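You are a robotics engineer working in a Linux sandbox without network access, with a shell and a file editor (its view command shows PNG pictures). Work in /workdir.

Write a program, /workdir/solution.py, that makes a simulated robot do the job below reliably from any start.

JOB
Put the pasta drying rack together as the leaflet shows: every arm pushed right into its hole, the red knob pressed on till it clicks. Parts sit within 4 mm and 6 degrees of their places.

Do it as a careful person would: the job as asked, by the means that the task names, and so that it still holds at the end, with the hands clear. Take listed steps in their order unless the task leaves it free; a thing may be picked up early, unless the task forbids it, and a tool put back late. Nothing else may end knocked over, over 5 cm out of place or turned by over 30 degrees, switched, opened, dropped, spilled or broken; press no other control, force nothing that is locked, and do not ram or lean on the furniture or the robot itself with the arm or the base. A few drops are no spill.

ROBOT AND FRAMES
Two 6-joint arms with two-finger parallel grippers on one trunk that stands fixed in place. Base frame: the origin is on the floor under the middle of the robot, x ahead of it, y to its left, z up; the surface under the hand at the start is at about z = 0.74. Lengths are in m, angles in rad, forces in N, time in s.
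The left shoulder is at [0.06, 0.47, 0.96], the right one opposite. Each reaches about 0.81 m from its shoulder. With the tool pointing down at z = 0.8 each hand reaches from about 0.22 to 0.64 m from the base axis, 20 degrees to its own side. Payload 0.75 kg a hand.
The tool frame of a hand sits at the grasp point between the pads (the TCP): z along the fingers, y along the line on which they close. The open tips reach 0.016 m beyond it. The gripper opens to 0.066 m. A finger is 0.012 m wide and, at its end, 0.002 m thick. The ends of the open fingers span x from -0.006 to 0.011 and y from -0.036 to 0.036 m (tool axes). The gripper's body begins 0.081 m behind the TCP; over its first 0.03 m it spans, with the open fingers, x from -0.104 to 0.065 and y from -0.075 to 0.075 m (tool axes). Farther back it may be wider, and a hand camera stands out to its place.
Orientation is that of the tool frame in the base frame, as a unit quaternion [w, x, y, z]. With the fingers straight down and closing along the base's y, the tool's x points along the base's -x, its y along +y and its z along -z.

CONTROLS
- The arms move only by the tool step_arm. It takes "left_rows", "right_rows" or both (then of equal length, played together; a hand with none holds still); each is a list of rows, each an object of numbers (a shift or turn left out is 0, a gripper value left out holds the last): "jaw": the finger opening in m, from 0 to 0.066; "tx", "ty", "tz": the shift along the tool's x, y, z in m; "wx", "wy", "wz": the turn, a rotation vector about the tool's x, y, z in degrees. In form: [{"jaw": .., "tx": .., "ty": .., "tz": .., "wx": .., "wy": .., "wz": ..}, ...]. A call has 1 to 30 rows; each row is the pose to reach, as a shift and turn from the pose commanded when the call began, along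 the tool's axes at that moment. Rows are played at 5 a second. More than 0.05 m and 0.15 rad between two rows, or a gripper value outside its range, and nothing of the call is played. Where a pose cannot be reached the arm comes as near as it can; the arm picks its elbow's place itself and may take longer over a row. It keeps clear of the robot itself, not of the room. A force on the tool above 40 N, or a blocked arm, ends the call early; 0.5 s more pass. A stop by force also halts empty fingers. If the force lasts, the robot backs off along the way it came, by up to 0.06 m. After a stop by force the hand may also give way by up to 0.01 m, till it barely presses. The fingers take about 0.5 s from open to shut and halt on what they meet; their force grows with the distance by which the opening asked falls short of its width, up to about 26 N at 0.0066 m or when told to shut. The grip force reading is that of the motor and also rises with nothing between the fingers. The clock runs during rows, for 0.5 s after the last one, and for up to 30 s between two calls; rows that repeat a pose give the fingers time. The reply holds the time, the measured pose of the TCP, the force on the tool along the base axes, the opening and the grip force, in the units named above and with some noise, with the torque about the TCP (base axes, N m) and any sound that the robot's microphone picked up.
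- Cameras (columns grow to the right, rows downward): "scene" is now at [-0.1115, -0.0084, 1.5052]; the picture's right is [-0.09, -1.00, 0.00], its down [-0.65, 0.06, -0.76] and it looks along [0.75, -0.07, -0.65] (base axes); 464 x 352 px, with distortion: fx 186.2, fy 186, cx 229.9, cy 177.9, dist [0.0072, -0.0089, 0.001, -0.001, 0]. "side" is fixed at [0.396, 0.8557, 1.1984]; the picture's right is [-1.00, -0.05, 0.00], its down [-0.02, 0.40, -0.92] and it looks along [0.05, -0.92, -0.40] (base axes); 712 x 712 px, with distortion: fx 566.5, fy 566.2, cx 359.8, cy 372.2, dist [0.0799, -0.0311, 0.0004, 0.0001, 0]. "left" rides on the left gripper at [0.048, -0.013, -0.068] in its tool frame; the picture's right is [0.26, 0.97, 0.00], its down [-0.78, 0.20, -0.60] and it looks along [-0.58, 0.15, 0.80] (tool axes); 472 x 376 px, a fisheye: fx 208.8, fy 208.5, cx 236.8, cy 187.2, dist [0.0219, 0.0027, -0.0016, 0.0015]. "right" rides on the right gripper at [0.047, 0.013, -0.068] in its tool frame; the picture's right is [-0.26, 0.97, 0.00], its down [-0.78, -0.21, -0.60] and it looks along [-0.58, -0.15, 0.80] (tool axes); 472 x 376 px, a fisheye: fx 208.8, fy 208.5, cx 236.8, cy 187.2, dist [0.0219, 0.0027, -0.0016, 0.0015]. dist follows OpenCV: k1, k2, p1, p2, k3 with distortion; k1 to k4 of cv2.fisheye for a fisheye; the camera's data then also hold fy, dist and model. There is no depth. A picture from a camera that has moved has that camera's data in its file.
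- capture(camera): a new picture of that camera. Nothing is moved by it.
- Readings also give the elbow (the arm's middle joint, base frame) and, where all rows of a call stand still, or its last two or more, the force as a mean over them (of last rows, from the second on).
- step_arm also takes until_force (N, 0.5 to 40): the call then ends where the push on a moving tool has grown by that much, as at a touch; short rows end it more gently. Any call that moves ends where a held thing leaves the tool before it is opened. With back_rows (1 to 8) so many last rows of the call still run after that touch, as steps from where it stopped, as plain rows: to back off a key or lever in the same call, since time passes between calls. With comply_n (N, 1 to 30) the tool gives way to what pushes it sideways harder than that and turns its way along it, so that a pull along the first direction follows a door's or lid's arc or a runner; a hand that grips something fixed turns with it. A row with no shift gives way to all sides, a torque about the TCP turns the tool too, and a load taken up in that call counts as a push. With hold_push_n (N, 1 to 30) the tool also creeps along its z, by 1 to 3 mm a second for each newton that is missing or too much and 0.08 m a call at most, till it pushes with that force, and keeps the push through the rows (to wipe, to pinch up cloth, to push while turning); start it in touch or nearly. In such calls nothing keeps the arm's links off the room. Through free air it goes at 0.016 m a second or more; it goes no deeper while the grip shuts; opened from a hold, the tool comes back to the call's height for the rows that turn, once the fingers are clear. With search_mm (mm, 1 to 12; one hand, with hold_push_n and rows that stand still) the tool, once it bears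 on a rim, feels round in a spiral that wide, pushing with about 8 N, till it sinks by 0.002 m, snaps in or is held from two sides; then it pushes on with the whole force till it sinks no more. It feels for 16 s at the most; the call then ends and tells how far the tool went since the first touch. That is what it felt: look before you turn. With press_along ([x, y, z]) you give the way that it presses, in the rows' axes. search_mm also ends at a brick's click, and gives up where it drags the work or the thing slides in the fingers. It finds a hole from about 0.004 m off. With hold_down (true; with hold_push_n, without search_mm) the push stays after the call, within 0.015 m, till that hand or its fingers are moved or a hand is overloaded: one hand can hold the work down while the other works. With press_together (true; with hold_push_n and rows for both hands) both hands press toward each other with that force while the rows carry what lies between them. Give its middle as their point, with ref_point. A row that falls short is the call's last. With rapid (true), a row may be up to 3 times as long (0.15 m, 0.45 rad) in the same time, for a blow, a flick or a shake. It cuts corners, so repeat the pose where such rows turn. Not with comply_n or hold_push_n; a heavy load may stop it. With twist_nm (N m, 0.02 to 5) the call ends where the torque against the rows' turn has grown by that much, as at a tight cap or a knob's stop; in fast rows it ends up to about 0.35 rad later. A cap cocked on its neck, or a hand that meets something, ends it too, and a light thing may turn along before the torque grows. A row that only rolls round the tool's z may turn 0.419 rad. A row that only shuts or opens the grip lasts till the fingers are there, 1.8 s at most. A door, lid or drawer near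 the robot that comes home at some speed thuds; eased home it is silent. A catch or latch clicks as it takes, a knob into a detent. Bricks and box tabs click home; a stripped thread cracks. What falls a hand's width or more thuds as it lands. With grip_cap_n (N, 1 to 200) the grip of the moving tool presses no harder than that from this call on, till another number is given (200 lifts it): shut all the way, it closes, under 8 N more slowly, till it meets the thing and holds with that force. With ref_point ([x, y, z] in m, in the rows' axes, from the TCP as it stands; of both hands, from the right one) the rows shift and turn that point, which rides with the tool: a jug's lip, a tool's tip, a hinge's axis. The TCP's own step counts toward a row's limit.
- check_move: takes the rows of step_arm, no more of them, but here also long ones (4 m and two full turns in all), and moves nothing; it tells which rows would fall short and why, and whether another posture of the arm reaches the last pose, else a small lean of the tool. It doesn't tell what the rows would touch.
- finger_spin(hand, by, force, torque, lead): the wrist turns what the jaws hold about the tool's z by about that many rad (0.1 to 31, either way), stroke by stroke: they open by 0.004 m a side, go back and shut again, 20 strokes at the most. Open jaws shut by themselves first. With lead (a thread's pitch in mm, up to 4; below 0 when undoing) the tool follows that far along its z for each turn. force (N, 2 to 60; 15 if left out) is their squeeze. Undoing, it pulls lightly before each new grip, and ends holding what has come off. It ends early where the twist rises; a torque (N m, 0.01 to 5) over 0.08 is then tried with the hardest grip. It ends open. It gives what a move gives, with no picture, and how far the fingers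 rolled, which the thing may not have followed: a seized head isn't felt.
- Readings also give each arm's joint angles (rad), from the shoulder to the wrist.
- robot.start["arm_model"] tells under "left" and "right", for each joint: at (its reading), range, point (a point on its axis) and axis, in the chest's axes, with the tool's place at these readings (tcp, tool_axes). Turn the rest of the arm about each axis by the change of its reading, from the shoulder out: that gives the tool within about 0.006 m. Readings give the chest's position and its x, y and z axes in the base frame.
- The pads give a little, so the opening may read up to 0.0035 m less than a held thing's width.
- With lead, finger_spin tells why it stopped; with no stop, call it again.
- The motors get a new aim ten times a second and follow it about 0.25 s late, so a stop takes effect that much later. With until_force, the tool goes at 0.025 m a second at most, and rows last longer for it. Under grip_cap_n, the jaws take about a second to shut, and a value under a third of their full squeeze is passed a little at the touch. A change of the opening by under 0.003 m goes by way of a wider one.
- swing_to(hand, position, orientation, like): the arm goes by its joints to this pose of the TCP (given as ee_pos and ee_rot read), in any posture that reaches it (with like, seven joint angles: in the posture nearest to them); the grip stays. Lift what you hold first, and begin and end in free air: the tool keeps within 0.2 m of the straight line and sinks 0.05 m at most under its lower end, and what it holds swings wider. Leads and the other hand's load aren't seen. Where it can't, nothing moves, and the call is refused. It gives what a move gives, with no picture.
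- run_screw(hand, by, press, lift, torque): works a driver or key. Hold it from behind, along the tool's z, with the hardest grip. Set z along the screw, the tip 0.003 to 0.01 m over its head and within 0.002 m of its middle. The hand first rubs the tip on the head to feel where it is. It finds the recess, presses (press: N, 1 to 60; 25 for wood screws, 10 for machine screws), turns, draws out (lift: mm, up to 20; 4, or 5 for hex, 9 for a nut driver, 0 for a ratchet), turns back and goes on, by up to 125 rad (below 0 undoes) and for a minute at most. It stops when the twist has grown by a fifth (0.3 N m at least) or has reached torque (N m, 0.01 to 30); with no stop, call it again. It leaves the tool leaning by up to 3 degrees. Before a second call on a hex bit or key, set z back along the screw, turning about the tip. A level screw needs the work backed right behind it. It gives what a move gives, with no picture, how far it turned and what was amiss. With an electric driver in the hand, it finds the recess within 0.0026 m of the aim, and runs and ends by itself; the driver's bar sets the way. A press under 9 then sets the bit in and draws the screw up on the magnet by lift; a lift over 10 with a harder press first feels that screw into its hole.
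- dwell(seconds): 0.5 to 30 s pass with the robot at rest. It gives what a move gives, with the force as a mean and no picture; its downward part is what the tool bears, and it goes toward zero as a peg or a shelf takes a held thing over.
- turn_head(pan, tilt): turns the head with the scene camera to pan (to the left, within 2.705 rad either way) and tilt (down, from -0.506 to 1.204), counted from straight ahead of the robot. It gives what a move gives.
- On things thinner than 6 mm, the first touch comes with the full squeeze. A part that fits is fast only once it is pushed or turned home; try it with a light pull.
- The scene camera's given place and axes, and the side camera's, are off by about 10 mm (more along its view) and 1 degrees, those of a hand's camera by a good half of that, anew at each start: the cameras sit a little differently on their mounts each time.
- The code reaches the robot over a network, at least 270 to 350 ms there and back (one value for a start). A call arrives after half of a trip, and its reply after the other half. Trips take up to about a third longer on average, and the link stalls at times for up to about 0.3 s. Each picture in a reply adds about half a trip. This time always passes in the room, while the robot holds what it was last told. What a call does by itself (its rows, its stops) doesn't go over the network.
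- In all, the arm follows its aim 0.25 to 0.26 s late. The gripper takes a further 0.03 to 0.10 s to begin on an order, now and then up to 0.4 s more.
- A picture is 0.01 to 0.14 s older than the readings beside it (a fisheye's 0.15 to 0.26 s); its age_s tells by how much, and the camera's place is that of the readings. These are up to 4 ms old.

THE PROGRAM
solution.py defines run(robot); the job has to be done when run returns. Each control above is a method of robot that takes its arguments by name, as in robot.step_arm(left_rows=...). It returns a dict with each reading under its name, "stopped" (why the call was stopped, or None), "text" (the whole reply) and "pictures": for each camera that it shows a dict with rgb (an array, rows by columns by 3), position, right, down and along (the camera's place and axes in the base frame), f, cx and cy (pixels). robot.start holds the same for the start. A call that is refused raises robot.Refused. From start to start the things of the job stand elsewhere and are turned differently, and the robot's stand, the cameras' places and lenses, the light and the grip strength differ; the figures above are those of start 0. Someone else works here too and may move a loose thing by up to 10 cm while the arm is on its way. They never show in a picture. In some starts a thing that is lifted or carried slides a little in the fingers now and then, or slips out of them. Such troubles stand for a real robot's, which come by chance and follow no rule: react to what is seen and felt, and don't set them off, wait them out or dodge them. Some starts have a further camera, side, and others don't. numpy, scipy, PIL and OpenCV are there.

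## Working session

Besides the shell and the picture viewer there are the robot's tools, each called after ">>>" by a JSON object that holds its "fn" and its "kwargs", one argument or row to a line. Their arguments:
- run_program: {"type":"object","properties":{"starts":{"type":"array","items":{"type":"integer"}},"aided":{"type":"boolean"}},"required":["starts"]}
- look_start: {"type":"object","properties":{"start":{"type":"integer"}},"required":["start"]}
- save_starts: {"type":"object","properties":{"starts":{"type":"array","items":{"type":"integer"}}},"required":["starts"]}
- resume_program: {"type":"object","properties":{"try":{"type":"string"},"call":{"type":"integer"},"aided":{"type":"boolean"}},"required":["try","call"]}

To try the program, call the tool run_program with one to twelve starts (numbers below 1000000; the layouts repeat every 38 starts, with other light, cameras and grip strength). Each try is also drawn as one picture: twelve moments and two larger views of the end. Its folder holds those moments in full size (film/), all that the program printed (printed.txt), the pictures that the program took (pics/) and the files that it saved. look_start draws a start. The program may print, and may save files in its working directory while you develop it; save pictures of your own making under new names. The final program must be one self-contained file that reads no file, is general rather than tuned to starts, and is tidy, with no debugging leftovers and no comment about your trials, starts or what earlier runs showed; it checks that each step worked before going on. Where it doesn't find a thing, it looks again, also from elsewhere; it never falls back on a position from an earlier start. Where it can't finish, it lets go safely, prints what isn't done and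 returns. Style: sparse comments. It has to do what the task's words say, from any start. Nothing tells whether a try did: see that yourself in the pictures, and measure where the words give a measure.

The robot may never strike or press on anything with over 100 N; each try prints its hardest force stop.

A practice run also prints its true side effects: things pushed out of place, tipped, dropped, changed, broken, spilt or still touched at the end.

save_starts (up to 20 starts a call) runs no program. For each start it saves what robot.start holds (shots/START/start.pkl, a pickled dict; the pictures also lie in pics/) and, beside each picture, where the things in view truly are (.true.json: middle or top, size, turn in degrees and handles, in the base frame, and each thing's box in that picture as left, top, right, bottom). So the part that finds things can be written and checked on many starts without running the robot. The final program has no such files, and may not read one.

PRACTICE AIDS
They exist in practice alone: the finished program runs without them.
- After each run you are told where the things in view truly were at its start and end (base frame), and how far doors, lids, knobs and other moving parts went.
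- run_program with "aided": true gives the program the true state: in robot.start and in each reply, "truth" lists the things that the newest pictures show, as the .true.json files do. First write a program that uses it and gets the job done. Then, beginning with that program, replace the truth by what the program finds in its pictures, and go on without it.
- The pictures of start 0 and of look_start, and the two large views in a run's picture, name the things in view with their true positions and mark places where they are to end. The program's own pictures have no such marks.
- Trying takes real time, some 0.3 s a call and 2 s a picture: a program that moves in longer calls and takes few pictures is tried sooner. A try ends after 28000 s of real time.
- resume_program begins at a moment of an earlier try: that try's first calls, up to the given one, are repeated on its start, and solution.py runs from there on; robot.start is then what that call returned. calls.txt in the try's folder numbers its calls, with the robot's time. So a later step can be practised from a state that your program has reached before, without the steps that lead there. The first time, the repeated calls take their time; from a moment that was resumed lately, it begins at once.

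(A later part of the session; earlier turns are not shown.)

```bash
cd /workdir; for s in 0 15 19 30; do echo == $s; grep -E "HOLE|TRIAL|  R |RESULT|capped|NOTE|out " runs/038_start$s/dev.txt | sed -e 's/\[(\[//; s/, 0)\]//; s/0.753\],//' | cut -c1-150; done
```

```text
== 0
  56 HOLE 0 /workdir/runs/038_start0
 115 TRIAL cap1 2.5 0.41, 0.008,  89.0 0.0094
 117   capped 0.0101 2.5
 120   R cap1 2.5 0 read [-2.9  0.2 17.2] give 0.8 {0: 17.1} [1] 0.41, 0.008,  89.0 [-9.0, -7.6, 2.9] 0.0101
 122   R cap1 2.5 1 read [-0.7 -0.2 24.6] give 0.4 {0: 24.1} [0] 0.41, 0.008,  89.0 [-9.1, -8.1, 2.7] 0.0098
 124   R cap1 2.5 2 read [-0.3 -1.  31.7] give 2.9 {0: 28.6} [2] 0.41, 0.008,  89.0 [-9.3, -8.5, 4.3] 0.0098
 126   R cap1 2.5 3 read [ 0.4 -1.8 38.5] give 2.9 {0: 28.6} [2] 0.41, 0.008,  89.0 [-10.1, -9.4, 3.3] 0.0096
 129   RESULT cap1 2.5 {0: 29.0} 0.41, 0.008,  89.0
 136   out {0: -32.1} 0.409, 0.007,  89.0 [([0.409, 0.007, 0.867], -91.0, 0)]
 153 TRIAL cap1 -2.5 0.409, 0.007,  89.0 0.0098
 155   capped 0.0101 2.8
 158   R cap1 -2.5 0 read [ 3.  -0.3 21.7] give 0.8 {0: 20.2} [1] 0.409, 0.007,  89.0 [-9.1, -8.0, 3.8] 0.0096
 160   R cap1 -2.5 1 read [ 3.5  1.  30.3] give -0.2 {0: 27.0} [0] 0.409, 0.007,  89.0 [-8.5, -8.3, 2.7] 0.0091
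 162   R cap1 -2.5 2 read [ 3.  -2.3 35.9] give 3.4 {0: 28.6} [2] 0.409, 0.007,  89.0 [-10.2, -11.3, 4.7] 0.0082
 164   R cap1 -2.5 3 read [ 2.8 -4.6 40.7] give 8.6 {0: 28.6} [3] 0.411, 0.012,  90.0 [-9.5, -12.1, 5.2] 0.0082
 167   RESULT cap1 -2.5 {0: 27.0} 0.411, 0.012,  90.0
 175   out {0: -25.0} 0.408, 0.003,  90.0 [([0.408, 0.003, 0.867], -89.0, 0)]
 191 TRIAL wig 2.5 0.408, 0.003,  90.0 0.0106
 195   R wig 2.5 0 read [-4.9 -1.4 18.6] give 2.7 {0: 16.3} [2] 0.408, 0.003,  90.0 [-8.7, -8.0, 4.4] 0.0106
 197   R wig 2.5 1 read [-6.  -3.  23.3] give 7.0 {1: 17.3} [2] 0.409, 0.006,  90.0 [-10.0, -9.5, 3.9] 0.0106
 199   R wig 2.5 2 read [-6.3 -2.7 31.1] give 15.0 {1: 17.3} [3] 0.409, 0.014,  90.0 [-9.6, -10.9, 2.2] 0.0106
 202   RESULT wig 2.5 {0: 16.0} 0.409, 0.01,  90.0
 210   out {0: -33.0} 0.409, 0.01,  90.0 [([0.409, 0.01, 0.867], -90.0, 0)]
 226 TRIAL wig -2.5 0.409, 0.01,  90.0 0.0106
 230   R wig -2.5 0 read [-0.7  0.2 19.7] give 0.3 {0: 20.0} [0] 0.409, 0.01,  90.0 [-8.7, -7.4, 2.5] 0.0106
 232   R wig -2.5 1 read [-2.4 -2.1 28.7] give 2.5 {0: 26.4} [2] 0.409, 0.01,  90.0 [-10.3, -7.8, 2.7] 0.0106
 234   R wig -2.5 2 read [-2.8 -3.6 34.6] give 6.0 {0: 29.6} [2] 0.41, 0.012,  91.0 [-9.5, -8.4, 4.6] 0.0106
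 236   R wig -2.5 3 read [-3.5 -4.  41.7] give 13.1 {0: 29.6} [2] 0.411, 0.019,  91.0 [-8.6, -10.5, 3.8] 0.0106
 239   RESULT wig -2.5 {0: 28.0} 0.411, 0.019,  91.0
 246   out {0: -35.2} 0.41, 0.019,  91.0 [([0.41, 0.018, 0.867], -89.0, 0)]
 262 TRIAL full 2.5 0.41, 0.019,  91.0 0.0106
 266   R full 2.5 0 read [-1.9  1.3 18.7] give 2.4 {0: 16.3} [1] 0.41, 0.019,  91.0 [-9.2, -7.9, 3.4] 0.0108
 268   R full 2.5 1 read [-1.9  1.5 25.9] give 2.8 {0: 23.4} [2] 0.41, 0.019,  91.0 [-9.2, -8.3, 2.7] 0.0108
 270   R full 2.5 2 read [-2.  -0.8 32.9] give 4.1 {0: 29.4} [2] 0.411, 0.02,  91.0 [-9.9, -10.5, 3.0] 0.0108
 272   R full 2.5 3 read [-1.  -3.7 39. ] give 10.6 {0: 28.6} [2] 0.413, 0.026,  91.0 [-9.6, -10.8, 4.7] 0.0108
 275   RESULT full 2.5 {0: 26.0} 0.413, 0.026,  91.0
 283   out {0: -30.1} 0.413, 0.026,  91.0 [([0.412, 0.026, 0.867], -89.0, 0)]
 302 TRIAL full -2.5 0.413, 0.026,  91.0 0.0086
 306   R full -2.5 0 read [ 1.6 -0.2 16.5] give -0.1 {0: 16.0} [0] 0.413, 0.026,  91.0 [-9.3, -9.3, 2.2] 0.0086
 308   R full -2.5 1 read [ 1.5 -0.3 24.5] give 0.2 {0: 23.9} [0] 0.413, 0.026,  91.0 [-10.1, -8.2, 3.6] 0.0086
 310   R full -2.5 2 read [ 0.2 -3.9 29.3] give 4.8 {0: 24.5} [2] 0.413, 0.028,  92.0 [-10.5, -12.4, 4.5] 0.0086
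 312   R full -2.5 3 read [-0.3 -5.4 36. ] give 10.6 {0: 25.6} [3] 0.415, 0.033,  92.0 [-10.1, -10.8, 4.1] 0.0086
 315   RESULT full -2.5 {0: 21.7} 0.415, 0.034,  92.0
 323   out {0: -28.2} 0.415, 0.034,  92.0 [([0.415, 0.033, 0.867], -88.0, 0)]
 361 TRIAL cap3 2.5 0.416, 0.036,  92.0 0.0084
 363   capped 0.0091 4.5
 366   R cap3 2.5 0 read [-2.  -2.4 22.8] give 3.5 {0: 19.3} [2] 0.416, 0.036,  92.0 [-9.6, -9.1, 2.6] 0.0091
 368   R cap3 2.5 1 read [-1.  -3.6 30.2] give 3.7 {0: 26.5} [2] 0.416, 0.036,  92.0 [-11.3, -10.6, 2.1] 0.0091
 370   R cap3 2.5 2 read [-0.8 -5.7 36.3] give 7.3 {0: 29.4} [2] 0.417, 0.039,  92.0 [-11.8, -11.8, 0.4] 0.0091
 372   R cap3 2.5 3 read [-0.2 -6.9 41.6] give 12.3 {0: 29.4} [3] 0.418, 0.044,  92.0 [-11.1, -12.4, 2.2] 0.0091
 375   RESULT cap3 2.5 {0: 27.9} 0.418, 0.044,  92.0
 383   out {0: -30.1} 0.418, 0.042,  92.0 [([0.417, 0.042, 0.867], -88.0, 0)]
 400 TRIAL cap3 -2.5 0.418, 0.042,  92.0 0.0106
 402   capped 0.0113 4.3
 405   R cap3 -2.5 0 read [ 2.9 -4.  17.8] give 2.0 {0: 17.2} [1] 0.418, 0.042,  92.0 [-10.4, -11.3, 3.8] 0.0113
 407   R cap3 -2.5 1 read [ 2.8 -8.5 23.4] give 6.1 {0: 17.4} [2] 0.419, 0.045,  93.0 [-11.3, -11.2, 4.6] 0.0113
 409   R cap3 -2.5 2 read [ 4.5 -0.8 36.1] give 3.7 {0: 29.1} [0] 0.419, 0.045,  93.0 [-9.6, -9.4, 3.3] 0.0089
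 411   R cap3 -2.5 3 read [ 4.3 -5.3 41.2] give 9.3 {0: 29.6} [2] 0.42, 0.048,  93.0 [-12.3, -12.2, 3.5] 0.0086
 414   RESULT cap3 -2.5 {0: 27.9} 0.42, 0.048,  93.0
 422   out {0: -33.2} 0.42, 0.048,  93.0 [([0.42, 0.048, 0.867], -87.0, 0)]
== 15
  59 HOLE 0 /workdir/runs/038_start15
 178 TRIAL cap3 2.5 0.475, 0.03,  -173.0 0.0084
 180   capped 0.009 4.1
 183   R cap3 2.5 0 read [-3.5  1.6 21. ] give 2.6 {0: 17.7} [2] 0.475, 0.03,  -173.0 [-9.8, 7.6, 2.9] 0.0088
 185   R cap3 2.5 1 read [-2.7  2.9 27.4] give 2.8 {0: 23.9} [2] 0.475, 0.03,  -173.0 [-9.5, 8.4, 3.1] 0.0088
 187   R cap3 2.5 2 read [-2.1  3.8 34.2] give 4.2 {0: 29.2} [2] 0.475, 0.029,  -173.0 [-10.4, 10.4, 1.9] 0.0088
 189   R cap3 2.5 3 read [-2.2  4.9 41.8] give 11.7 {0: 29.1} [2] 0.476, 0.021,  -173.0 [-10.4, 9.3, 3.0] 0.0088
 192   RESULT cap3 2.5 {0: 28.4} 0.476, 0.023,  -173.0
 199   out {0: -30.0} 0.476, 0.023,  -173.0 [([0.476, 0.023, 0.867], 97.0, 0)]
 214 TRIAL cap3 -2.5 0.476, 0.023,  -173.0 0.008
 216   capped 0.0086 3.8
 219   R cap3 -2.5 0 read [ 1.7  1.6 17.5] give -0.1 {0: 17.1} [0] 0.476, 0.023,  -173.0 [-8.6, 7.0, 2.4] 0.0086
 221   R cap3 -2.5 1 read [ 1.7  5.6 22.2] give 3.0 {0: 18.1} [2] 0.476, 0.023,  -173.0 [-11.5, 9.9, 3.0] 0.0086
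 223   R cap3 -2.5 2 read [ 1.9  7.8 27.3] give 6.2 {0: 18.3} [2] 0.477, 0.02,  -173.0 [-11.5, 11.3, 2.4] 0.0086
 225   R cap3 -2.5 3 read [ 2.1  2.9 40.6] give 6.8 {0: 29.0} [2] 0.477, 0.019,  -173.0 [-11.1, 10.0, 2.2] 0.0082
 228   RESULT cap3 -2.5 {0: 28.2} 0.477, 0.019,  -173.0
 236   out {-1: -33.9} 0.477, 0.019,  -173.0 [([0.477, 0.019, 0.867], 97.0, 0)]
 255 TRIAL cap1 2.5 0.477, 0.019,  -173.0 0.008
 257   capped 0.0086 2.6
 260   R cap1 2.5 0 read [-2.4  2.8 17. ] give 0.2 {0: 16.5} [0] 0.477, 0.019,  -173.0 [-10.1, 7.6, 1.7] 0.0086
 262   R cap1 2.5 1 read [-2.1  2.8 25. ] give 1.5 {0: 23.6} [1] 0.477, 0.019,  -173.0 [-10.4, 8.2, 2.1] 0.0086
 264   R cap1 2.5 2 read [-1.   2.8 32.5] give 3.0 {0: 28.9} [2] 0.477, 0.019,  -173.0 [-11.3, 8.9, 1.8] 0.0086
 266   R cap1 2.5 3 read [-0.5  5.  38. ] give 4.6 {0: 29.1} [2] 0.478, 0.018,  -173.0 [-9.7, 9.7, 1.2] 0.0088
 269   RESULT cap1 2.5 {0: 28.5} 0.478, 0.018,  -173.0
 275   out {0: -29.8} 0.478, 0.018,  -173.0 [([0.478, 0.018, 0.867], 97.0, 0)]
 290 TRIAL cap1 -2.5 0.478, 0.018,  -173.0 0.0084
 292   capped 0.009 2.9
 295   R cap1 -2.5 0 read [ 1.7  1.2 17.8] give 0.0 {0: 18.2} [0] 0.478, 0.018,  -173.0 [-9.4, 7.7, 2.0] 0.009
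 297   R cap1 -2.5 1 read [ 1.5  3.4 24. ] give 3.0 {0: 19.8} [2] 0.478, 0.018,  -173.0 [-11.5, 8.4, 3.3] 0.009
 299   R cap1 -2.5 2 read [ 2.5  1.3 33.5] give 1.3 {0: 28.6} [1] 0.478, 0.018,  -173.0 [-10.8, 8.2, 1.6] 0.0086
 301   R cap1 -2.5 3 read [ 2.9  4.6 38.5] give 2.9 {0: 28.1} [2] 0.478, 0.018,  -173.0 [-11.0, 8.8, 2.3] 0.0086
 304   RESULT cap1 -2.5 {0: 28.7} 0.478, 0.018,  -173.0
 312   out {0: -30.6} 0.478, 0.018,  -173.0 [([0.478, 0.018, 0.867], 97.0, 0)]
 329 TRIAL wig 2.5 0.478, 0.018,  -173.0 0.0084
 333   R wig 2.5 0 read [-3.2  1.  21.8] give 5.5 {0: 15.9} [2] 0.479, 0.015,  -173.0 [-10.6, 7.2, 2.9] 0.0084
 335   R wig 2.5 1 read [-5.   2.7 26.8] give 9.3 {0: 18.0} [2] 0.48, 0.012,  -174.0 [-10.8, 9.0, 3.0] 0.0084
 337   R wig 2.5 2 read [-6.1  4.  33.7] give 15.2 {1: 18.1} [2] 0.48, 0.007,  -174.0 [-10.4, 8.8, 2.5] 0.0084
 340   RESULT wig 2.5 {0: 17.6} 0.479, 0.011,  -174.0
 347   out {-1: -30.8} 0.479, 0.011,  -174.0 [([0.479, 0.011, 0.867], 96.0, 0)]
 362 TRIAL wig -2.5 0.479, 0.011,  -174.0 0.0107
 366   R wig -2.5 0 read [-0.6  1.4 16.9] give 0.1 {0: 17.6} [0] 0.479, 0.011,  -174.0 [-10.0, 7.4, 1.7] 0.0107
 368   R wig -2.5 1 read [-2.1  2.3 25.5] give 1.0 {0: 24.5} [0] 0.48, 0.01,  -174.0 [-10.4, 8.3, 1.9] 0.0107
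 370   R wig -2.5 2 read [-2.4  1.7 33. ] give 3.5 {0: 29.0} [2] 0.48, 0.01,  -174.0 [-9.1, 8.1, 3.9] 0.0107
 372   R wig -2.5 3 read [-3.3  2.3 39.1] give 9.1 {0: 29.3} [2] 0.48, 0.005,  -174.0 [-11.1, 10.5, 3.8] 0.0107
 375   RESULT wig -2.5 {0: 28.6} 0.48, 0.005,  -174.0
 382   out {-1: -29.7} 0.479, 0.006,  -174.0 [([0.479, 0.006, 0.867], 96.0, 0)]
 401 TRIAL full 2.5 0.479, 0.006,  -174.0 0.0084
 405   R full 2.5 0 read [-1.3  1.7 17.5] give 2.9 {0: 14.9} [2] 0.479, 0.006,  -174.0 [-10.1, 8.7, 1.6] 0.0084
 407   R full 2.5 1 read [-1.2  2.4 24.4] give 2.9 {0: 21.9} [2] 0.479, 0.006,  -174.0 [-10.9, 8.9, 1.8] 0.0084
 409   R full 2.5 2 read [-1.   2.6 32.2] give 3.3 {0: 29.2} [2] 0.479, 0.006,  -174.0 [-11.4, 10.4, 2.0] 0.0084
 411   R full 2.5 3 read [-1.5  5.7 37.7] give 9.2 {0: 29.1} [2] 0.48, 0.0,  -174.0 [-11.7, 11.6, 2.8] 0.0084
 414   RESULT full 2.5 {0: 24.7} 0.48, 0.0,  -174.0
 421   out {-1: -29.7} 0.48, 0.001,  -174.0 [([0.48, 0.001, 0.867], 96.0, 0)]
 436 TRIAL full -2.5 0.48, 0.001,  -174.0 0.0084
 440   R full -2.5 0 read [-0.2  3.5 17.8] give 2.6 {0: 15.2} [2] 0.48, 0.001,  -174.0 [-10.8, 8.3, 2.8] 0.0084
 442   R full -2.5 1 read [-0.1  6.3 23.4] give 5.7 {0: 18.2} [2] 0.482, -0.002,  -174.0 [-11.0, 10.8, 3.8] 0.0084
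 444   R full -2.5 2 read [-0.3  8.8 30.7] give 12.6 {0: 18.4} [3] 0.484, -0.008,  -174.0 [-12.3, 12.9, 4.0] 0.0084
 447   RESULT full -2.5 {0: 13.7} 0.484, -0.008,  -174.0
 453   out {-1: -31.5} 0.484, -0.008,  -174.0 [([0.485, -0.008, 0.867], 96.0, 0)]
== 19
  50 HOLE 6 /workdir/runs/038_start19
 111 TRIAL cap3 2.5 0.365, 0.051,  -176.0 0.0096
 113   capped 0.0102 4.4
 116   R cap3 2.5 0 read [-2.6 -2.  23.5] give 1.8 {6: 20.1} [1] 0.365, 0.051,  -176.0 [-8.4, -8.0, -0.6] 0.0102
 118   R cap3 2.5 1 read [-3.6 -2.5 31.2] give 5.8 {6: 24.5} [2] 0.365, 0.051,  -176.0 [-8.8, -8.7, -0.3] 0.0102
 120   R cap3 2.5 2 read [-3.5 -5.1 36.9] give 7.7 {6: 28.4} [2] 0.365, 0.052,  -175.0 [-9.2, -10.0, -0.9] 0.0106
 122   R cap3 2.5 3 read [-2.3 -7.7 42.9] give 12.3 {6: 28.5} [3] 0.367, 0.055,  -174.0 [-8.1, -11.4, 0.5] 0.0096
 125   RESULT cap3 2.5 {6: 28.5} 0.367, 0.055,  -174.0
 131   out {6: -28.1} 0.367, 0.055,  -174.0 [([0.367, 0.054, 0.867], -174.0, 0)]
 150 TRIAL cap3 -2.5 0.367, 0.055,  -174.0 0.0083
 152   capped 0.0086 4.5
 155   R cap3 -2.5 0 read [-0.2 -1.6 20.2] give 0.1 {6: 19.5} [0] 0.367, 0.055,  -174.0 [-9.0, -9.2, -0.5] 0.0086
 157   R cap3 -2.5 1 read [-0.  -1.4 27.1] give 0.4 {6: 26.5} [0] 0.367, 0.055,  -174.0 [-9.1, -9.9, -0.7] 0.0086
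 159   R cap3 -2.5 2 read [-0.3 -1.8 35.2] give 5.9 {6: 29.3} [2] 0.367, 0.055,  -174.0 [-9.0, -10.5, 0.9] 0.0086
 161   R cap3 -2.5 3 read [ 0.8 -5.7 38.8] give 8.4 {6: 28.6} [2] 0.367, 0.055,  -174.0 [-8.2, -12.1, 0.5] 0.0086
 164   RESULT cap3 -2.5 {6: 29.4} 0.367, 0.055,  -174.0
 171   out {5: -32.0} 0.367, 0.055,  -174.0 [([0.367, 0.055, 0.867], -174.0, 0)]
 187 TRIAL cap1 2.5 0.367, 0.055,  -174.0 0.0083
 189   capped 0.0089 3.6
 192   R cap1 2.5 0 read [-1.6  0.6 17.1] give 0.5 {6: 17.8} [0] 0.367, 0.055,  -174.0 [-8.6, -8.9, -0.3] 0.0089
 194   R cap1 2.5 1 read [-0.8  0.8 24.9] give 0.9 {6: 23.0} [0] 0.367, 0.055,  -174.0 [-7.4, -8.6, 0.9] 0.0089
 196   R cap1 2.5 2 read [-2.   0.6 33. ] give 4.9 {6: 27.3} [1] 0.367, 0.055,  -174.0 [-9.6, -10.1, -0.5] 0.0089
 198   R cap1 2.5 3 read [-0.4 -2.9 38.1] give 7.0 {6: 29.3} [2] 0.367, 0.055,  -174.0 [-9.8, -11.2, -1.7] 0.0089
 201   RESULT cap1 2.5 {6: 28.5} 0.367, 0.055,  -174.0
 208   out {6: -29.2} 0.367, 0.055,  -174.0 [([0.367, 0.055, 0.867], -173.0, 0)]
 226 TRIAL cap1 -2.5 0.367, 0.055,  -174.0 0.0083
 228   capped 0.0089 2.9
 231   R cap1 -2.5 0 read [ 1.2  0.3 17.9] give 0.0 {6: 17.4} [0] 0.367, 0.055,  -174.0 [-8.2, -8.9, 0.6] 0.0089
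 233   R cap1 -2.5 1 read [ 0.5 -2.8 25.1] give 6.0 {6: 17.3} [2] 0.367, 0.055,  -174.0 [-7.7, -9.7, 1.4] 0.0089
 235   R cap1 -2.5 2 read [ 1.4  0.7 35.5] give 3.1 {6: 29.0} [1] 0.367, 0.055,  -174.0 [-8.0, -9.4, 0.7] 0.0086
 237   R cap1 -2.5 3 read [ 1.9 -2.7 41.1] give 6.6 {6: 28.2} [2] 0.367, 0.055,  -174.0 [-7.9, -11.2, 1.2] 0.0086
 240   RESULT cap1 -2.5 {6: 29.5} 0.367, 0.055,  -174.0
 247   out {6: -29.8} 0.367, 0.055,  -174.0 [([0.367, 0.055, 0.867], -173.0, 0)]
 262 TRIAL wig 2.5 0.367, 0.055,  -174.0 0.0083
 266   R wig 2.5 0 read [-0.3  3.7 16.4] give 0.8 {6: 13.7} [1] 0.367, 0.055,  -174.0 [-7.4, -8.6, 0.1] 0.0083
 268   R wig 2.5 1 read [-0.7  4.2 22.4] give 4.3 {6: 16.3} [2] 0.367, 0.055,  -174.0 [-8.8, -9.4, -1.3] 0.0083
 270   R wig 2.5 2 read [-0.5  5.1 28. ] give 3.7 {6: 24.1} [2] 0.367, 0.055,  -174.0 [-8.9, -9.8, -1.5] 0.0083
 272   R wig 2.5 3 read [-0.7  6.4 33.9] give 5.4 {6: 27.1} [2] 0.367, 0.055,  -174.0 [-7.1, -8.9, -0.4] 0.0083
 275   RESULT wig 2.5 {6: 27.8} 0.367, 0.055,  -174.0
 283   out {6: -31.5} 0.368, 0.055,  -174.0 [([0.367, 0.055, 0.867], -174.0, 0)]
 302 TRIAL wig -2.5 0.368, 0.055,  -174.0 0.0083
 306   R wig -2.5 0 read [ 0.   3.5 18.6] give 0.1 {6: 17.6} [1] 0.368, 0.055,  -174.0 [-7.9, -9.3, 0.1] 0.0083
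 308   R wig -2.5 1 read [-0.6  4.9 26.3] give 5.4 {6: 20.1} [2] 0.368, 0.055,  -174.0 [-8.5, -10.0, 0.1] 0.0083
 310   R wig -2.5 2 read [-0.7  4.6 33. ] give 4.9 {6: 30.0} [2] 0.368, 0.055,  -174.0 [-7.9, -9.1, 0.2] 0.0083
 312   R wig -2.5 3 read [-1.4  1.  36.3] give 7.4 {6: 28.4} [2] 0.368, 0.055,  -174.0 [-9.2, -11.3, 1.1] 0.0083
 315   RESULT wig -2.5 {6: 28.5} 0.368, 0.055,  -174.0
 321   out {5: -30.5} 0.368, 0.055,  -174.0 [([0.368, 0.055, 0.868], -174.0, 0)]
 337 TRIAL full 2.5 0.368, 0.055,  -174.0 0.0083
 341   R full 2.5 0 read [ 0.1  1.9 16.1] give 2.1 {6: 13.8} [1] 0.368, 0.055,  -174.0 [-8.3, -8.6, -1.0] 0.0083
 343   R full 2.5 1 read [ 0.1  2.1 24.1] give 5.5 {6: 18.3} [2] 0.368, 0.055,  -174.0 [-8.2, -9.0, -0.1] 0.0083
 345   R full 2.5 2 read [-0.   0.9 32.4] give 5.6 {6: 26.3} [2] 0.368, 0.055,  -174.0 [-8.9, -10.3, 0.5] 0.0083
 347   R full 2.5 3 read [ 0.4 -1.5 38.1] give 9.0 {6: 27.7} [2] 0.368, 0.056,  -174.0 [-10.1, -12.3, -0.4] 0.0083
 350   RESULT full 2.5 {6: 28.7} 0.368, 0.056,  -174.0
 357   out {5: -30.4} 0.368, 0.056,  -174.0 [([0.368, 0.056, 0.867], -174.0, 0)]
 372 TRIAL full -2.5 0.368, 0.056,  -174.0 0.0083
 376   R full -2.5 0 read [-0.2 -1.1 17.2] give 6.2 {6: 10.4} [2] 0.368, 0.056,  -174.0 [-7.1, -9.4, 1.3] 0.0083
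 378   R full -2.5 1 read [ 0.1 -1.4 24.1] give 6.4 {6: 17.5} [2] 0.368, 0.056,  -174.0 [-7.5, -9.5, 1.4] 0.0083
 380   R full -2.5 2 read [ 0.2 -4.8 29.3] give 10.9 {6: 17.9} [3] 0.368, 0.059,  -174.0 [-8.0, -11.5, 1.8] 0.0083
 382   R full -2.5 3 read [ 0.2 -7.3 36. ] give 17.4 {6: 18.8} [3] 0.369, 0.065,  -174.0 [-8.7, -12.6, 1.3] 0.0083
 385   RESULT full -2.5 {6: 12.4} 0.369, 0.065,  -174.0
 392   out {5: -32.8} 0.369, 0.065,  -174.0 [([0.369, 0.065, 0.867], -174.0, 0)]
== 30
  57 HOLE 0 /workdir/runs/038_start30
 116 TRIAL full 2.5 0.427, 0.023,  -68.0 0.0098
 120   R full 2.5 0 read [-2.3  0.4 18.6] give 0.7 {0: 17.9} [1] 0.427, 0.023,  -68.0 [-7.5, 9.0, 0.4] 0.0095
 122   R full 2.5 1 read [-2.4  0.2 26.1] give 2.6 {0: 23.5} [2] 0.427, 0.023,  -68.0 [-7.7, 8.3, 1.1] 0.0095
 124   R full 2.5 2 read [-1.8  1.1 33. ] give 4.2 {0: 28.2} [2] 0.427, 0.022,  -68.0 [-9.9, 10.5, 1.2] 0.0095
 126   R full 2.5 3 read [-1.   0.9 40.3] give 11.2 {0: 28.8} [2] 0.43, 0.016,  -68.0 [-9.7, 12.3, 0.5] 0.009
 129   RESULT full 2.5 {0: 28.9} 0.429, 0.017,  -68.0
 135   out {-1: -31.4} 0.429, 0.018,  -68.0 [([0.428, 0.018, 0.867], 112.0, 0)]
 160 TRIAL full -2.5 0.429, 0.018,  -68.0 0.0104
 164   R full -2.5 0 read [ 2.8  0.8 20.4] give 0.2 {0: 20.0} [0] 0.429, 0.018,  -68.0 [-8.7, 9.1, 1.1] 0.0104
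 166   R full -2.5 1 read [ 2.4  0.6 28.2] give 0.9 {0: 26.8} [0] 0.429, 0.018,  -68.0 [-9.5, 11.0, 1.9] 0.0104
 168   R full -2.5 2 read [ 1.2  2.9 34.8] give 6.5 {0: 27.2} [2] 0.431, 0.015,  -68.0 [-10.7, 12.0, 3.6] 0.0104
 170   R full -2.5 3 read [ 1.1  4.1 42.5] give 13.1 {0: 29.1} [2] 0.434, 0.01,  -69.0 [-9.5, 12.6, 4.4] 0.0104
 173   RESULT full -2.5 {0: 20.0} 0.434, 0.01,  -69.0
 179   out {-1: -32.4} 0.434, 0.01,  -69.0 [([0.434, 0.01, 0.867], 111.0, 0)]
 197 TRIAL cap3 2.5 0.434, 0.01,  -69.0 0.009
 199   capped 0.0095 4.9
 202   R cap3 2.5 0 read [-3.9  1.7 19.6] give 2.9 {0: 17.2} [2] 0.434, 0.01,  -69.0 [-9.1, 10.1, 0.0] 0.0092
 204   R cap3 2.5 1 read [-2.4  2.1 26.7] give 3.5 {0: 23.1} [2] 0.434, 0.01,  -69.0 [-9.7, 12.0, 0.2] 0.0092
 206   R cap3 2.5 2 read [-1.3  1.9 33.7] give 4.3 {0: 29.0} [2] 0.435, 0.009,  -69.0 [-10.6, 12.5, -0.1] 0.0092
 208   R cap3 2.5 3 read [-1.5  2.9 40.9] give 11.6 {0: 28.1} [2] 0.438, 0.003,  -69.0 [-11.2, 13.3, 0.0] 0.009
 211   RESULT cap3 2.5 {0: 26.6} 0.437, 0.004,  -69.0
 219   out {0: -31.6} 0.437, 0.004,  -69.0 [([0.437, 0.004, 0.867], 111.0, 0)]
 241 TRIAL cap3 -2.5 0.438, 0.003,  -69.0 0.0081
 243   capped 0.0087 5.3
 246   R cap3 -2.5 0 read [-4.2  2.8 25.4] give 4.5 {0: 20.7} [2] 0.438, 0.003,  -69.0 [-9.0, 9.7, 0.8] 0.0087
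 248   R cap3 -2.5 1 read [-3.8  3.4 33.2] give 4.7 {0: 28.0} [2] 0.438, 0.003,  -69.0 [-9.1, 10.2, 0.6] 0.0087
 250   R cap3 -2.5 2 read [-3.3  5.4 39.6] give 10.2 {0: 28.8} [2] 0.442, -0.001,  -70.0 [-11.3, 12.1, 1.1] 0.0087
 252   R cap3 -2.5 3 read [-2.7  6.2 47.2] give 17.4 {0: 29.1} [3] 0.445, -0.007,  -70.0 [-10.9, 12.1, 0.2] 0.0087
 255   RESULT cap3 -2.5 {0: 28.5} 0.442, -0.001,  -70.0
 263   out {-1: -31.5} 0.442, -0.001,  -70.0 [([0.442, -0.001, 0.867], 110.0, 0)]
 283 TRIAL cap1 2.5 0.442, -0.001,  -70.0 0.0087
 285   capped 0.0095 3.5
 288   R cap1 2.5 0 read [-1.7  1.5 19.4] give 0.6 {0: 18.3} [0] 0.442, -0.001,  -70.0 [-8.5, 9.7, 0.7] 0.0092
 290   R cap1 2.5 1 read [-1.4  1.6 28. ] give 1.9 {0: 26.4} [1] 0.442, -0.001,  -70.0 [-9.6, 10.7, 0.2] 0.0092
 292   R cap1 2.5 2 read [-0.3  2.1 34. ] give 3.9 {0: 28.8} [2] 0.443, -0.002,  -70.0 [-10.7, 12.2, 1.7] 0.0092
 294   R cap1 2.5 3 read [-0.7  3.2 40.9] give 9.5 {0: 28.9} [2] 0.445, -0.006,  -70.0 [-9.9, 13.1, -0.6] 0.0092
 297   RESULT cap1 2.5 {0: 27.2} 0.445, -0.006,  -70.0
 304   out {0: -28.7} 0.445, -0.006,  -70.0 [([0.445, -0.006, 0.867], 110.0, 0)]
 321 TRIAL cap1 -2.5 0.446, -0.007,  -70.0 0.0084
 323   capped 0.009 3.6
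 326   R cap1 -2.5 0 read [ 2.3  2.7 25. ] give 3.6 {0: 16.9} [2] 0.446, -0.007,  -70.0 [-9.7, 9.7, 1.2] 0.0087
 328   R cap1 -2.5 1 read [ 1.8  1.4 33.9] give 0.7 {0: 27.0} [0] 0.446, -0.007,  -70.0 [-8.7, 10.1, 0.6] 0.0087
 330   R cap1 -2.5 2 read [ 2.9  2.9 41. ] give 3.5 {0: 28.8} [2] 0.446, -0.007,  -70.0 [-11.3, 11.7, 1.3] 0.0087
 332   R cap1 -2.5 3 read [ 2.9  4.4 47.5] give 5.6 {0: 28.3} [2] 0.447, -0.008,  -71.0 [-11.1, 14.1, 0.5] 0.0084
 335   RESULT cap1 -2.5 {0: 27.7} 0.447, -0.008,  -71.0
 343   out {0: -30.9} 0.447, -0.008,  -71.0 [([0.447, -0.008, 0.867], 110.0, 0)]
 358 TRIAL wig 2.5 0.447, -0.008,  -71.0 0.0084
 362   R wig 2.5 0 read [-0.5 -0.6 19.3] give 0.4 {0: 18.9} [0] 0.447, -0.008,  -71.0 [-7.6, 8.7, 2.8] 0.0084
 364   R wig 2.5 1 read [-1.7  1.5 27.7] give 3.0 {0: 24.4} [2] 0.447, -0.008,  -71.0 [-5.3, 5.6, 1.2] 0.0084
 366   R wig 2.5 2 read [-3.4  1.7 33.8] give 5.0 {0: 28.2} [3] 0.448, -0.009,  -71.0 [-9.6, 12.0, 5.7] 0.0084
 368   R wig 2.5 3 read [-5.2  3.1 42.9] give 14.0 {0: 29.1} [3] 0.451, -0.017,  -71.0 [-11.1, 12.1, 2.9] 0.0084
 371   RESULT wig 2.5 {0: 25.1} 0.451, -0.016,  -71.0
 378   out {0: -32.9} 0.451, -0.016,  -71.0 [([0.451, -0.016, 0.867], 109.0, 0)]
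 394 TRIAL wig -2.5 0.451, -0.016,  -71.0 0.0087
 398   R wig -2.5 0 read [-0.3  0.9 18.5] give 0.5 {0: 18.2} [0] 0.451, -0.016,  -71.0 [-8.6, 8.6, 1.6] 0.0087
 400   R wig -2.5 1 read [-4.1  2.3 28.2] give 4.6 {0: 23.0} [2] 0.452, -0.017,  -71.0 [-9.4, 9.6, 0.9] 0.0087
 402   R wig -2.5 2 read [-4.8  2.7 35.1] give 7.2 {0: 28.1} [2] 0.453, -0.019,  -71.0 [-9.5, 9.6, 1.2] 0.0087
 404   R wig -2.5 3 read [-7.3  4.6 45. ] give 16.1 {0: 29.2} [3] 0.457, -0.026,  -72.0 [-12.5, 11.9, 1.5] 0.0087
 407   RESULT wig -2.5 {0: 28.4} 0.453, -0.019,  -72.0
 415   out {-1: -37.2} 0.453, -0.018,  -72.0 [([0.453, -0.018, 0.867], 108.0, 0)]
```

```bash
cd /workdir; for s in 2 4 23 29 36; do echo == $s; grep -E "HOLE|TRIAL cap|  R cap|RESULT|NOTE|MOVED|TROUBLE" runs/038_start$s/dev.txt | sed -e 's/\[(\[//; s/, 0)\]//; s/0.753\],//' | cut -c1-170; done
```

```text
== 2
  35 NOTE swing_to ['stops so far: 1, the hardest at 40 N', 'stopped (left hand): the force on the tool passed its limit at 40 N (the readings are from after the stop); t
  36 NOTE swing_to ['stops so far: 1, the hardest at 40 N']
  36 TROUBLE Trouble('the left arm was stopped on its way: stopped (left hand): the force on the tool passed its limit at 40 N (the readings are from after the stop); the
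  37 NOTE step_arm ['stops so far: 1, the hardest at 40 N']
  38 NOTE step_arm ['stops so far: 1, the hardest at 40 N']
  39 NOTE step_arm ['stops so far: 1, the hardest at 40 N']
  40 NOTE swing_to ['stops so far: 1, the hardest at 40 N']
  41 NOTE swing_to ['stops so far: 1, the hardest at 40 N']
  42 NOTE swing_to ['stops so far: 1, the hardest at 40 N']
  43 NOTE swing_to ['stops so far: 1, the hardest at 40 N']
  45 NOTE swing_to ['stops so far: 1, the hardest at 40 N']
  46 NOTE swing_to ['stops so far: 1, the hardest at 40 N']
  48 NOTE swing_to ['stops so far: 1, the hardest at 40 N']
  49 NOTE swing_to ['stops so far: 1, the hardest at 40 N']
  52 NOTE step_arm ['stops so far: 1, the hardest at 40 N']
  54 NOTE step_arm ['stops so far: 1, the hardest at 40 N']
  55 NOTE step_arm ['stops so far: 1, the hardest at 40 N']
  56 NOTE step_arm ['stops so far: 1, the hardest at 40 N']
  57 NOTE step_arm ['stops so far: 1, the hardest at 40 N']
  58 NOTE step_arm ['stops so far: 1, the hardest at 40 N']
  60 NOTE step_arm ['stops so far: 1, the hardest at 40 N']
  62 NOTE step_arm ['stops so far: 1, the hardest at 40 N']
  63 NOTE step_arm ['stops so far: 1, the hardest at 40 N']
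  64 NOTE step_arm ['stops so far: 1, the hardest at 40 N']
  65 NOTE step_arm ['stops so far: 1, the hardest at 40 N']
  66 HOLE 3 /workdir/runs/038_start2
  67 NOTE swing_to ['stops so far: 1, the hardest at 40 N']
  68 NOTE swing_to ['stops so far: 1, the hardest at 40 N']
  69 NOTE swing_to ['stops so far: 1, the hardest at 40 N']
  70 NOTE swing_to ['stops so far: 1, the hardest at 40 N']
  71 NOTE swing_to ['stops so far: 1, the hardest at 40 N']
  73 NOTE swing_to ['stops so far: 1, the hardest at 40 N']
  74 NOTE swing_to ['stops so far: 1, the hardest at 40 N']
  76 NOTE step_arm ['stops so far: 1, the hardest at 40 N']
  78 NOTE step_arm ['stops so far: 1, the hardest at 40 N']
  80 NOTE step_arm ['stops so far: 1, the hardest at 40 N']
  81 NOTE step_arm ['stops so far: 1, the hardest at 40 N']
  82 NOTE step_arm ['stops so far: 1, the hardest at 40 N']
  83 NOTE step_arm ['stops so far: 1, the hardest at 40 N']
  84 NOTE step_arm ['stops so far: 1, the hardest at 40 N']
  85 NOTE step_arm ['stops so far: 1, the hardest at 40 N']
  86 NOTE step_arm ['stops so far: 1, the hardest at 40 N']
  87 NOTE step_arm ['stops so far: 1, the hardest at 40 N']
  88 NOTE step_arm ['stops so far: 1, the hardest at 40 N']
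  90 NOTE swing_to ['stops so far: 1, the hardest at 40 N']
  91 NOTE swing_to ['stops so far: 1, the hardest at 40 N']
  92 NOTE swing_to ['stops so far: 1, the hardest at 40 N']
  93 NOTE swing_to ['stops so far: 1, the hardest at 40 N']
  94 NOTE step_arm ['stops so far: 1, the hardest at 40 N']
  96 NOTE swing_to ['stops so far: 1, the hardest at 40 N']
  97 NOTE swing_to ['stops so far: 1, the hardest at 40 N']
  99 NOTE step_arm ['stops so far: 1, the hardest at 40 N']
 101 NOTE step_arm ['stops so far: 1, the hardest at 40 N']
 102 NOTE step_arm ['stops so far: 1, the hardest at 40 N']
 103 NOTE step_arm ['stops so far: 1, the hardest at 40 N']
 104 NOTE step_arm ['stops so far: 1, the hardest at 40 N']
 105 NOTE step_arm ['stops so far: 1, the hardest at 40 N']
 106 NOTE step_arm ['stops so far: 1, the hardest at 40 N']
 107 NOTE step_arm ['stops so far: 1, the hardest at 40 N']
 109 NOTE swing_to ['stops so far: 1, the hardest at 40 N']
 110 NOTE swing_to ['stops so far: 1, the hardest at 40 N']
 112 NOTE swing_to ['stops so far: 1, the hardest at 40 N']
 114 NOTE swing_to ['stops so far: 1, the hardest at 40 N']
 117 NOTE step_arm ['stops so far: 1, the hardest at 40 N']
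 120 NOTE step_arm ['stops so far: 1, the hardest at 40 N']
 123 NOTE step_arm ['stops so far: 1, the hardest at 40 N']
 124 NOTE step_arm ['stops so far: 1, the hardest at 40 N']
 125 NOTE step_arm ['stops so far: 1, the hardest at 40 N']
 126 NOTE step_arm ['stops so far: 1, the hardest at 40 N']
 127 NOTE step_arm ['stops so far: 1, the hardest at 40 N']
 128 NOTE step_arm ['stops so far: 1, the hardest at 40 N']
 130 NOTE step_arm ['stops so far: 1, the hardest at 40 N']
 132 NOTE step_arm ['stops so far: 1, the hardest at 40 N']
 134 NOTE step_arm ['stops so far: 1, the hardest at 40 N']
 136 NOTE step_arm ['stops so far: 1, the hardest at 40 N']
 138 NOTE step_arm ['stops so far: 1, the hardest at 40 N']
 140 NOTE step_arm ['stops so far: 1, the hardest at 40 N']
 142 NOTE step_arm ['stops so far: 1, the hardest at 40 N']
 143 NOTE step_arm ['stops so far: 1, the hardest at 40 N']
 144   RESULT full 2.5 {3: 24.8} 0.391, 0.025,  -114.0
 146 NOTE step_arm ['stops so far: 1, the hardest at 40 N']
 147 NOTE step_arm ['stops so far: 1, the hardest at 40 N']
 148 NOTE step_arm ['stops so far: 1, the hardest at 40 N']
 149 NOTE step_arm ['stops so far: 1, the hardest at 40 N']
 150 NOTE step_arm ['stops so far: 1, the hardest at 40 N']
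 151 NOTE step_arm ['stops so far: 1, the hardest at 40 N']
 153 NOTE swing_to ['stops so far: 1, the hardest at 40 N']
 155 NOTE swing_to ['stops so far: 1, the hardest at 40 N']
 158 NOTE step_arm ['stops so far: 1, the hardest at 40 N']
 161 NOTE step_arm ['stops so far: 1, the hardest at 40 N']
 162 NOTE step_arm ['stops so far: 1, the hardest at 40 N']
 163 NOTE step_arm ['stops so far: 1, the hardest at 40 N']
 164 NOTE step_arm ['stops so far: 1, the hardest at 40 N']
 165 NOTE step_arm ['stops so far: 1, the hardest at 40 N']
 166 NOTE step_arm ['stops so far: 1, the hardest at 40 N']
 168 NOTE step_arm ['stops so far: 1, the hardest at 40 N']
 170 NOTE step_arm ['stops so far: 1, the hardest at 40 N']
 173 NOTE step_arm ['stops so far: 1, the hardest at 40 N']
 174 NOTE step_arm ['stops so far: 1, the hardest at 40 N']
 175 NOTE step_arm ['stops so far: 1, the hardest at 40 N']
 176 NOTE step_arm ['stops so far: 1, the hardest at 40 N']
 177 NOTE step_arm ['stops so far: 1, the hardest at 40 N']
 178 NOTE step_arm ['stops so far: 1, the hardest at 40 N']
 180 NOTE step_arm ['stops so far: 1, the hardest at 40 N']
 182 NOTE step_arm ['stops so far: 1, the hardest at 40 N']
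 185 NOTE step_arm ['stops so far: 1, the hardest at 40 N']
 186 NOTE step_arm ['stops so far: 1, the hardest at 40 N']
 187 NOTE step_arm ['stops so far: 1, the hardest at 40 N']
 188 NOTE step_arm ['stops so far: 1, the hardest at 40 N']
 189 NOTE step_arm ['stops so far: 1, the hardest at 40 N']
 190 NOTE step_arm ['stops so far: 1, the hardest at 40 N']
 191 NOTE step_arm ['stops so far: 1, the hardest at 40 N']
 192 NOTE step_arm ['stops so far: 1, the hardest at 40 N']
 193 NOTE step_arm ['stops so far: 1, the hardest at 40 N']
 195 NOTE step_arm ['stops so far: 1, the hardest at 40 N']
 198 NOTE step_arm ['stops so far: 1, the hardest at 40 N']
 199 NOTE step_arm ['stops so far: 1, the hardest at 40 N']
 200 NOTE step_arm ['stops so far: 1, the hardest at 40 N']
 201 NOTE step_arm ['stops so far: 1, the hardest at 40 N']
 202 NOTE step_arm ['stops so far: 1, the hardest at 40 N']
 203 NOTE step_arm ['stops so far: 1, the hardest at 40 N']
 205 NOTE step_arm ['stops so far: 1, the hardest at 40 N']
 207 NOTE step_arm ['stops so far: 1, the hardest at 40 N']
 210 NOTE step_arm ['stops so far: 1, the hardest at 40 N']
 211 NOTE step_arm ['stops so far: 1, the hardest at 40 N']
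 212 NOTE step_arm ['stops so far: 1, the hardest at 40 N']
 213 NOTE step_arm ['stops so far: 1, the hardest at 40 N']
 214 NOTE step_arm ['stops so far: 1, the hardest at 40 N']
 215 NOTE step_arm ['stops so far: 1, the hardest at 40 N']
 217 NOTE step_arm ['stops so far: 1, the hardest at 40 N']
 219 NOTE step_arm ['stops so far: 1, the hardest at 40 N']
 222 NOTE step_arm ['stops so far: 1, the hardest at 40 N']
 223 NOTE step_arm ['stops so far: 1, the hardest at 40 N']
 224 NOTE step_arm ['stops so far: 1, the hardest at 40 N']
 225 NOTE step_arm ['stops so far: 1, the hardest at 40 N']
 226 NOTE step_arm ['stops so far: 1, the hardest at 40 N']
 227 NOTE step_arm ['stops so far: 1, the hardest at 40 N']
 229 NOTE step_arm ['stops so far: 1, the hardest at 40 N']
 231 NOTE step_arm ['stops so far: 1, the hardest at 40 N']
== 4
  45 MOVED rack post [0.454 0.031 0.901] [0.45  0.029 0.878] 1
  52 HOLE 6 /workdir/runs/038_start4
 109 TRIAL cap1 2.5 0.447, 0.024,  -18.0 0.0099
 114   R cap1 2.5 0 read [-2.8 -1.9 19. ] give 1.3 {6: 18.6} [0] 0.447, 0.024,  -18.0 [-9.4, -10.1, -0.2] 0.0109
 116   R cap1 2.5 1 read [-2.6 -2.  25.6] give 4.3 {6: 20.7} [1] 0.447, 0.024,  -18.0 [-9.2, -9.5, -1.8] 0.0109
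 118   R cap1 2.5 2 read [-3.1 -1.9 34.2] give 5.7 {6: 28.7} [2] 0.447, 0.024,  -18.0 [-9.7, -10.2, -1.7] 0.0106
 120   R cap1 2.5 3 read [-1.4 -3.2 40.6] give 7.4 {6: 28.7} [2] 0.447, 0.024,  -18.0 [-11.6, -11.5, -0.5] 0.0086
 123   RESULT cap1 2.5 {6: 28.5} 0.447, 0.024,  -18.0
 146 TRIAL cap1 -2.5 0.447, 0.024,  -18.0 0.0099
 150 NOTE step_arm ['stopped in row 3 (right hand): the held thing left the tool; the commanded pose is now the measured one']
== 23
  30 TROUBLE Trouble('the left hand has nowhere to look from') [('set_post', 1328), ('bring', 1307), ('watch', 1207)]
  40 TROUBLE Trouble('the left hand has nowhere to look from') [('set_post', 1328), ('bring', 1307), ('watch', 1207)]
  94 HOLE 3 /workdir/runs/038_start23
 116 MOVED rack foot [ 0.415 -0.066  0.753] [ 0.401 -0.049  0.753] 0
 116 MOVED rack post [ 0.415 -0.066  0.867] [ 0.401 -0.049  0.867] 0
 165 TRIAL cap3 2.5 0.401, -0.049,  -27.0 0.0083
 170   R cap3 2.5 0 read [-2.2  2.3 23.7] give 2.6 {3: 22.0} [1] 0.401, -0.049,  -27.0 [-8.1, 10.8, 0.3] 0.009
 172   R cap3 2.5 1 read [-2.7  2.3 30.8] give 5.6 {3: 24.4} [2] 0.401, -0.049,  -27.0 [-8.4, 10.6, 0.9] 0.009
 174   R cap3 2.5 2 read [-1.   4.  38.7] give 9.9 {3: 29.0} [3] 0.401, -0.051,  -27.0 [-9.2, 13.3, 0.9] 0.009
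 176   R cap3 2.5 3 read [-0.5  4.7 45.7] give 16.5 {3: 29.2} [3] 0.404, -0.057,  -27.0 [-9.0, 13.8, 0.3] 0.009
 179   RESULT cap3 2.5 {3: 21.0} 0.404, -0.057,  -27.0
 187 MOVED rack foot [ 0.404 -0.057  0.753] [ 0.389 -0.016  0.753] 0
 187 MOVED rack post [ 0.404 -0.057  0.867] [ 0.387 -0.011  0.868] 3
 193 MOVED rack foot [ 0.389 -0.016  0.753] [0.398 0.037 0.753] 0
 193 MOVED rack post [ 0.387 -0.011  0.868] [0.397 0.043 0.868] 3
== 29
  48 MOVED rack post [ 0.398 -0.033  0.897] [ 0.399 -0.035  0.877] 0
  55 HOLE 3 /workdir/runs/038_start29
 184   RESULT wig 2.5 {3: 16.0} 0.393, -0.038,  51.0
 199 MOVED rack foot [ 0.405 -0.035  0.753] [ 0.42  -0.01   0.753] 0
 199 MOVED rack post [ 0.407 -0.035  0.868] [ 0.423 -0.007  0.868] 2
== 36
  59 HOLE 0 /workdir/runs/038_start36
 114 TRIAL cap1 2.5 0.461, 0.039,  69.0 0.0088
 119   R cap1 2.5 0 read [-1.5 -0.  17.1] give -0.2 {0: 17.7} [0] 0.461, 0.039,  69.0 [-10.5, -11.8, 0.8] 0.0095
 121   R cap1 2.5 1 read [-1.  -0.6 24.4] give 0.4 {0: 24.4} [0] 0.461, 0.039,  69.0 [-11.2, -11.7, 0.6] 0.0095
 123   R cap1 2.5 2 read [-0.6 -1.  31.6] give 3.0 {0: 29.4} [2] 0.461, 0.039,  69.0 [-12.2, -14.3, 0.2] 0.0095
 125   R cap1 2.5 3 read [-0.3 -1.7 38.9] give 3.3 {0: 28.4} [2] 0.461, 0.039,  69.0 [-13.3, -15.4, 0.5] 0.0091
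 128   RESULT cap1 2.5 {0: 28.5} 0.461, 0.039,  69.0
 154 TRIAL cap1 -2.5 0.461, 0.039,  69.0 0.0084
 159   R cap1 -2.5 0 read [ 0.9 -0.6 18.1] give 0.2 {0: 18.4} [0] 0.461, 0.039,  69.0 [-11.2, -12.2, 0.1] 0.0091
 161   R cap1 -2.5 1 read [ 0.9 -0.2 26.3] give 0.2 {0: 27.0} [0] 0.461, 0.039,  69.0 [-10.9, -12.2, 1.0] 0.0091
 163   R cap1 -2.5 2 read [ 1.7 -0.7 33.6] give 3.0 {0: 28.5} [2] 0.461, 0.039,  69.0 [-12.7, -13.0, 0.2] 0.0091
 165   R cap1 -2.5 3 read [ 2.9 -1.1 41. ] give 3.1 {0: 28.6} [2] 0.461, 0.039,  69.0 [-12.9, -14.6, 0.6] 0.0091
 168   RESULT cap1 -2.5 {0: 29.2} 0.461, 0.039,  69.0
 204   RESULT wig 2.5 {0: 23.5} 0.463, 0.043,  69.0
 240   RESULT wig -2.5 {0: 21.6} 0.465, 0.046,  69.0
 280   RESULT full 2.5 {0: 28.5} 0.469, 0.049,  70.0
 320   RESULT full -2.5 {} 0.473, 0.058,  70.0
```

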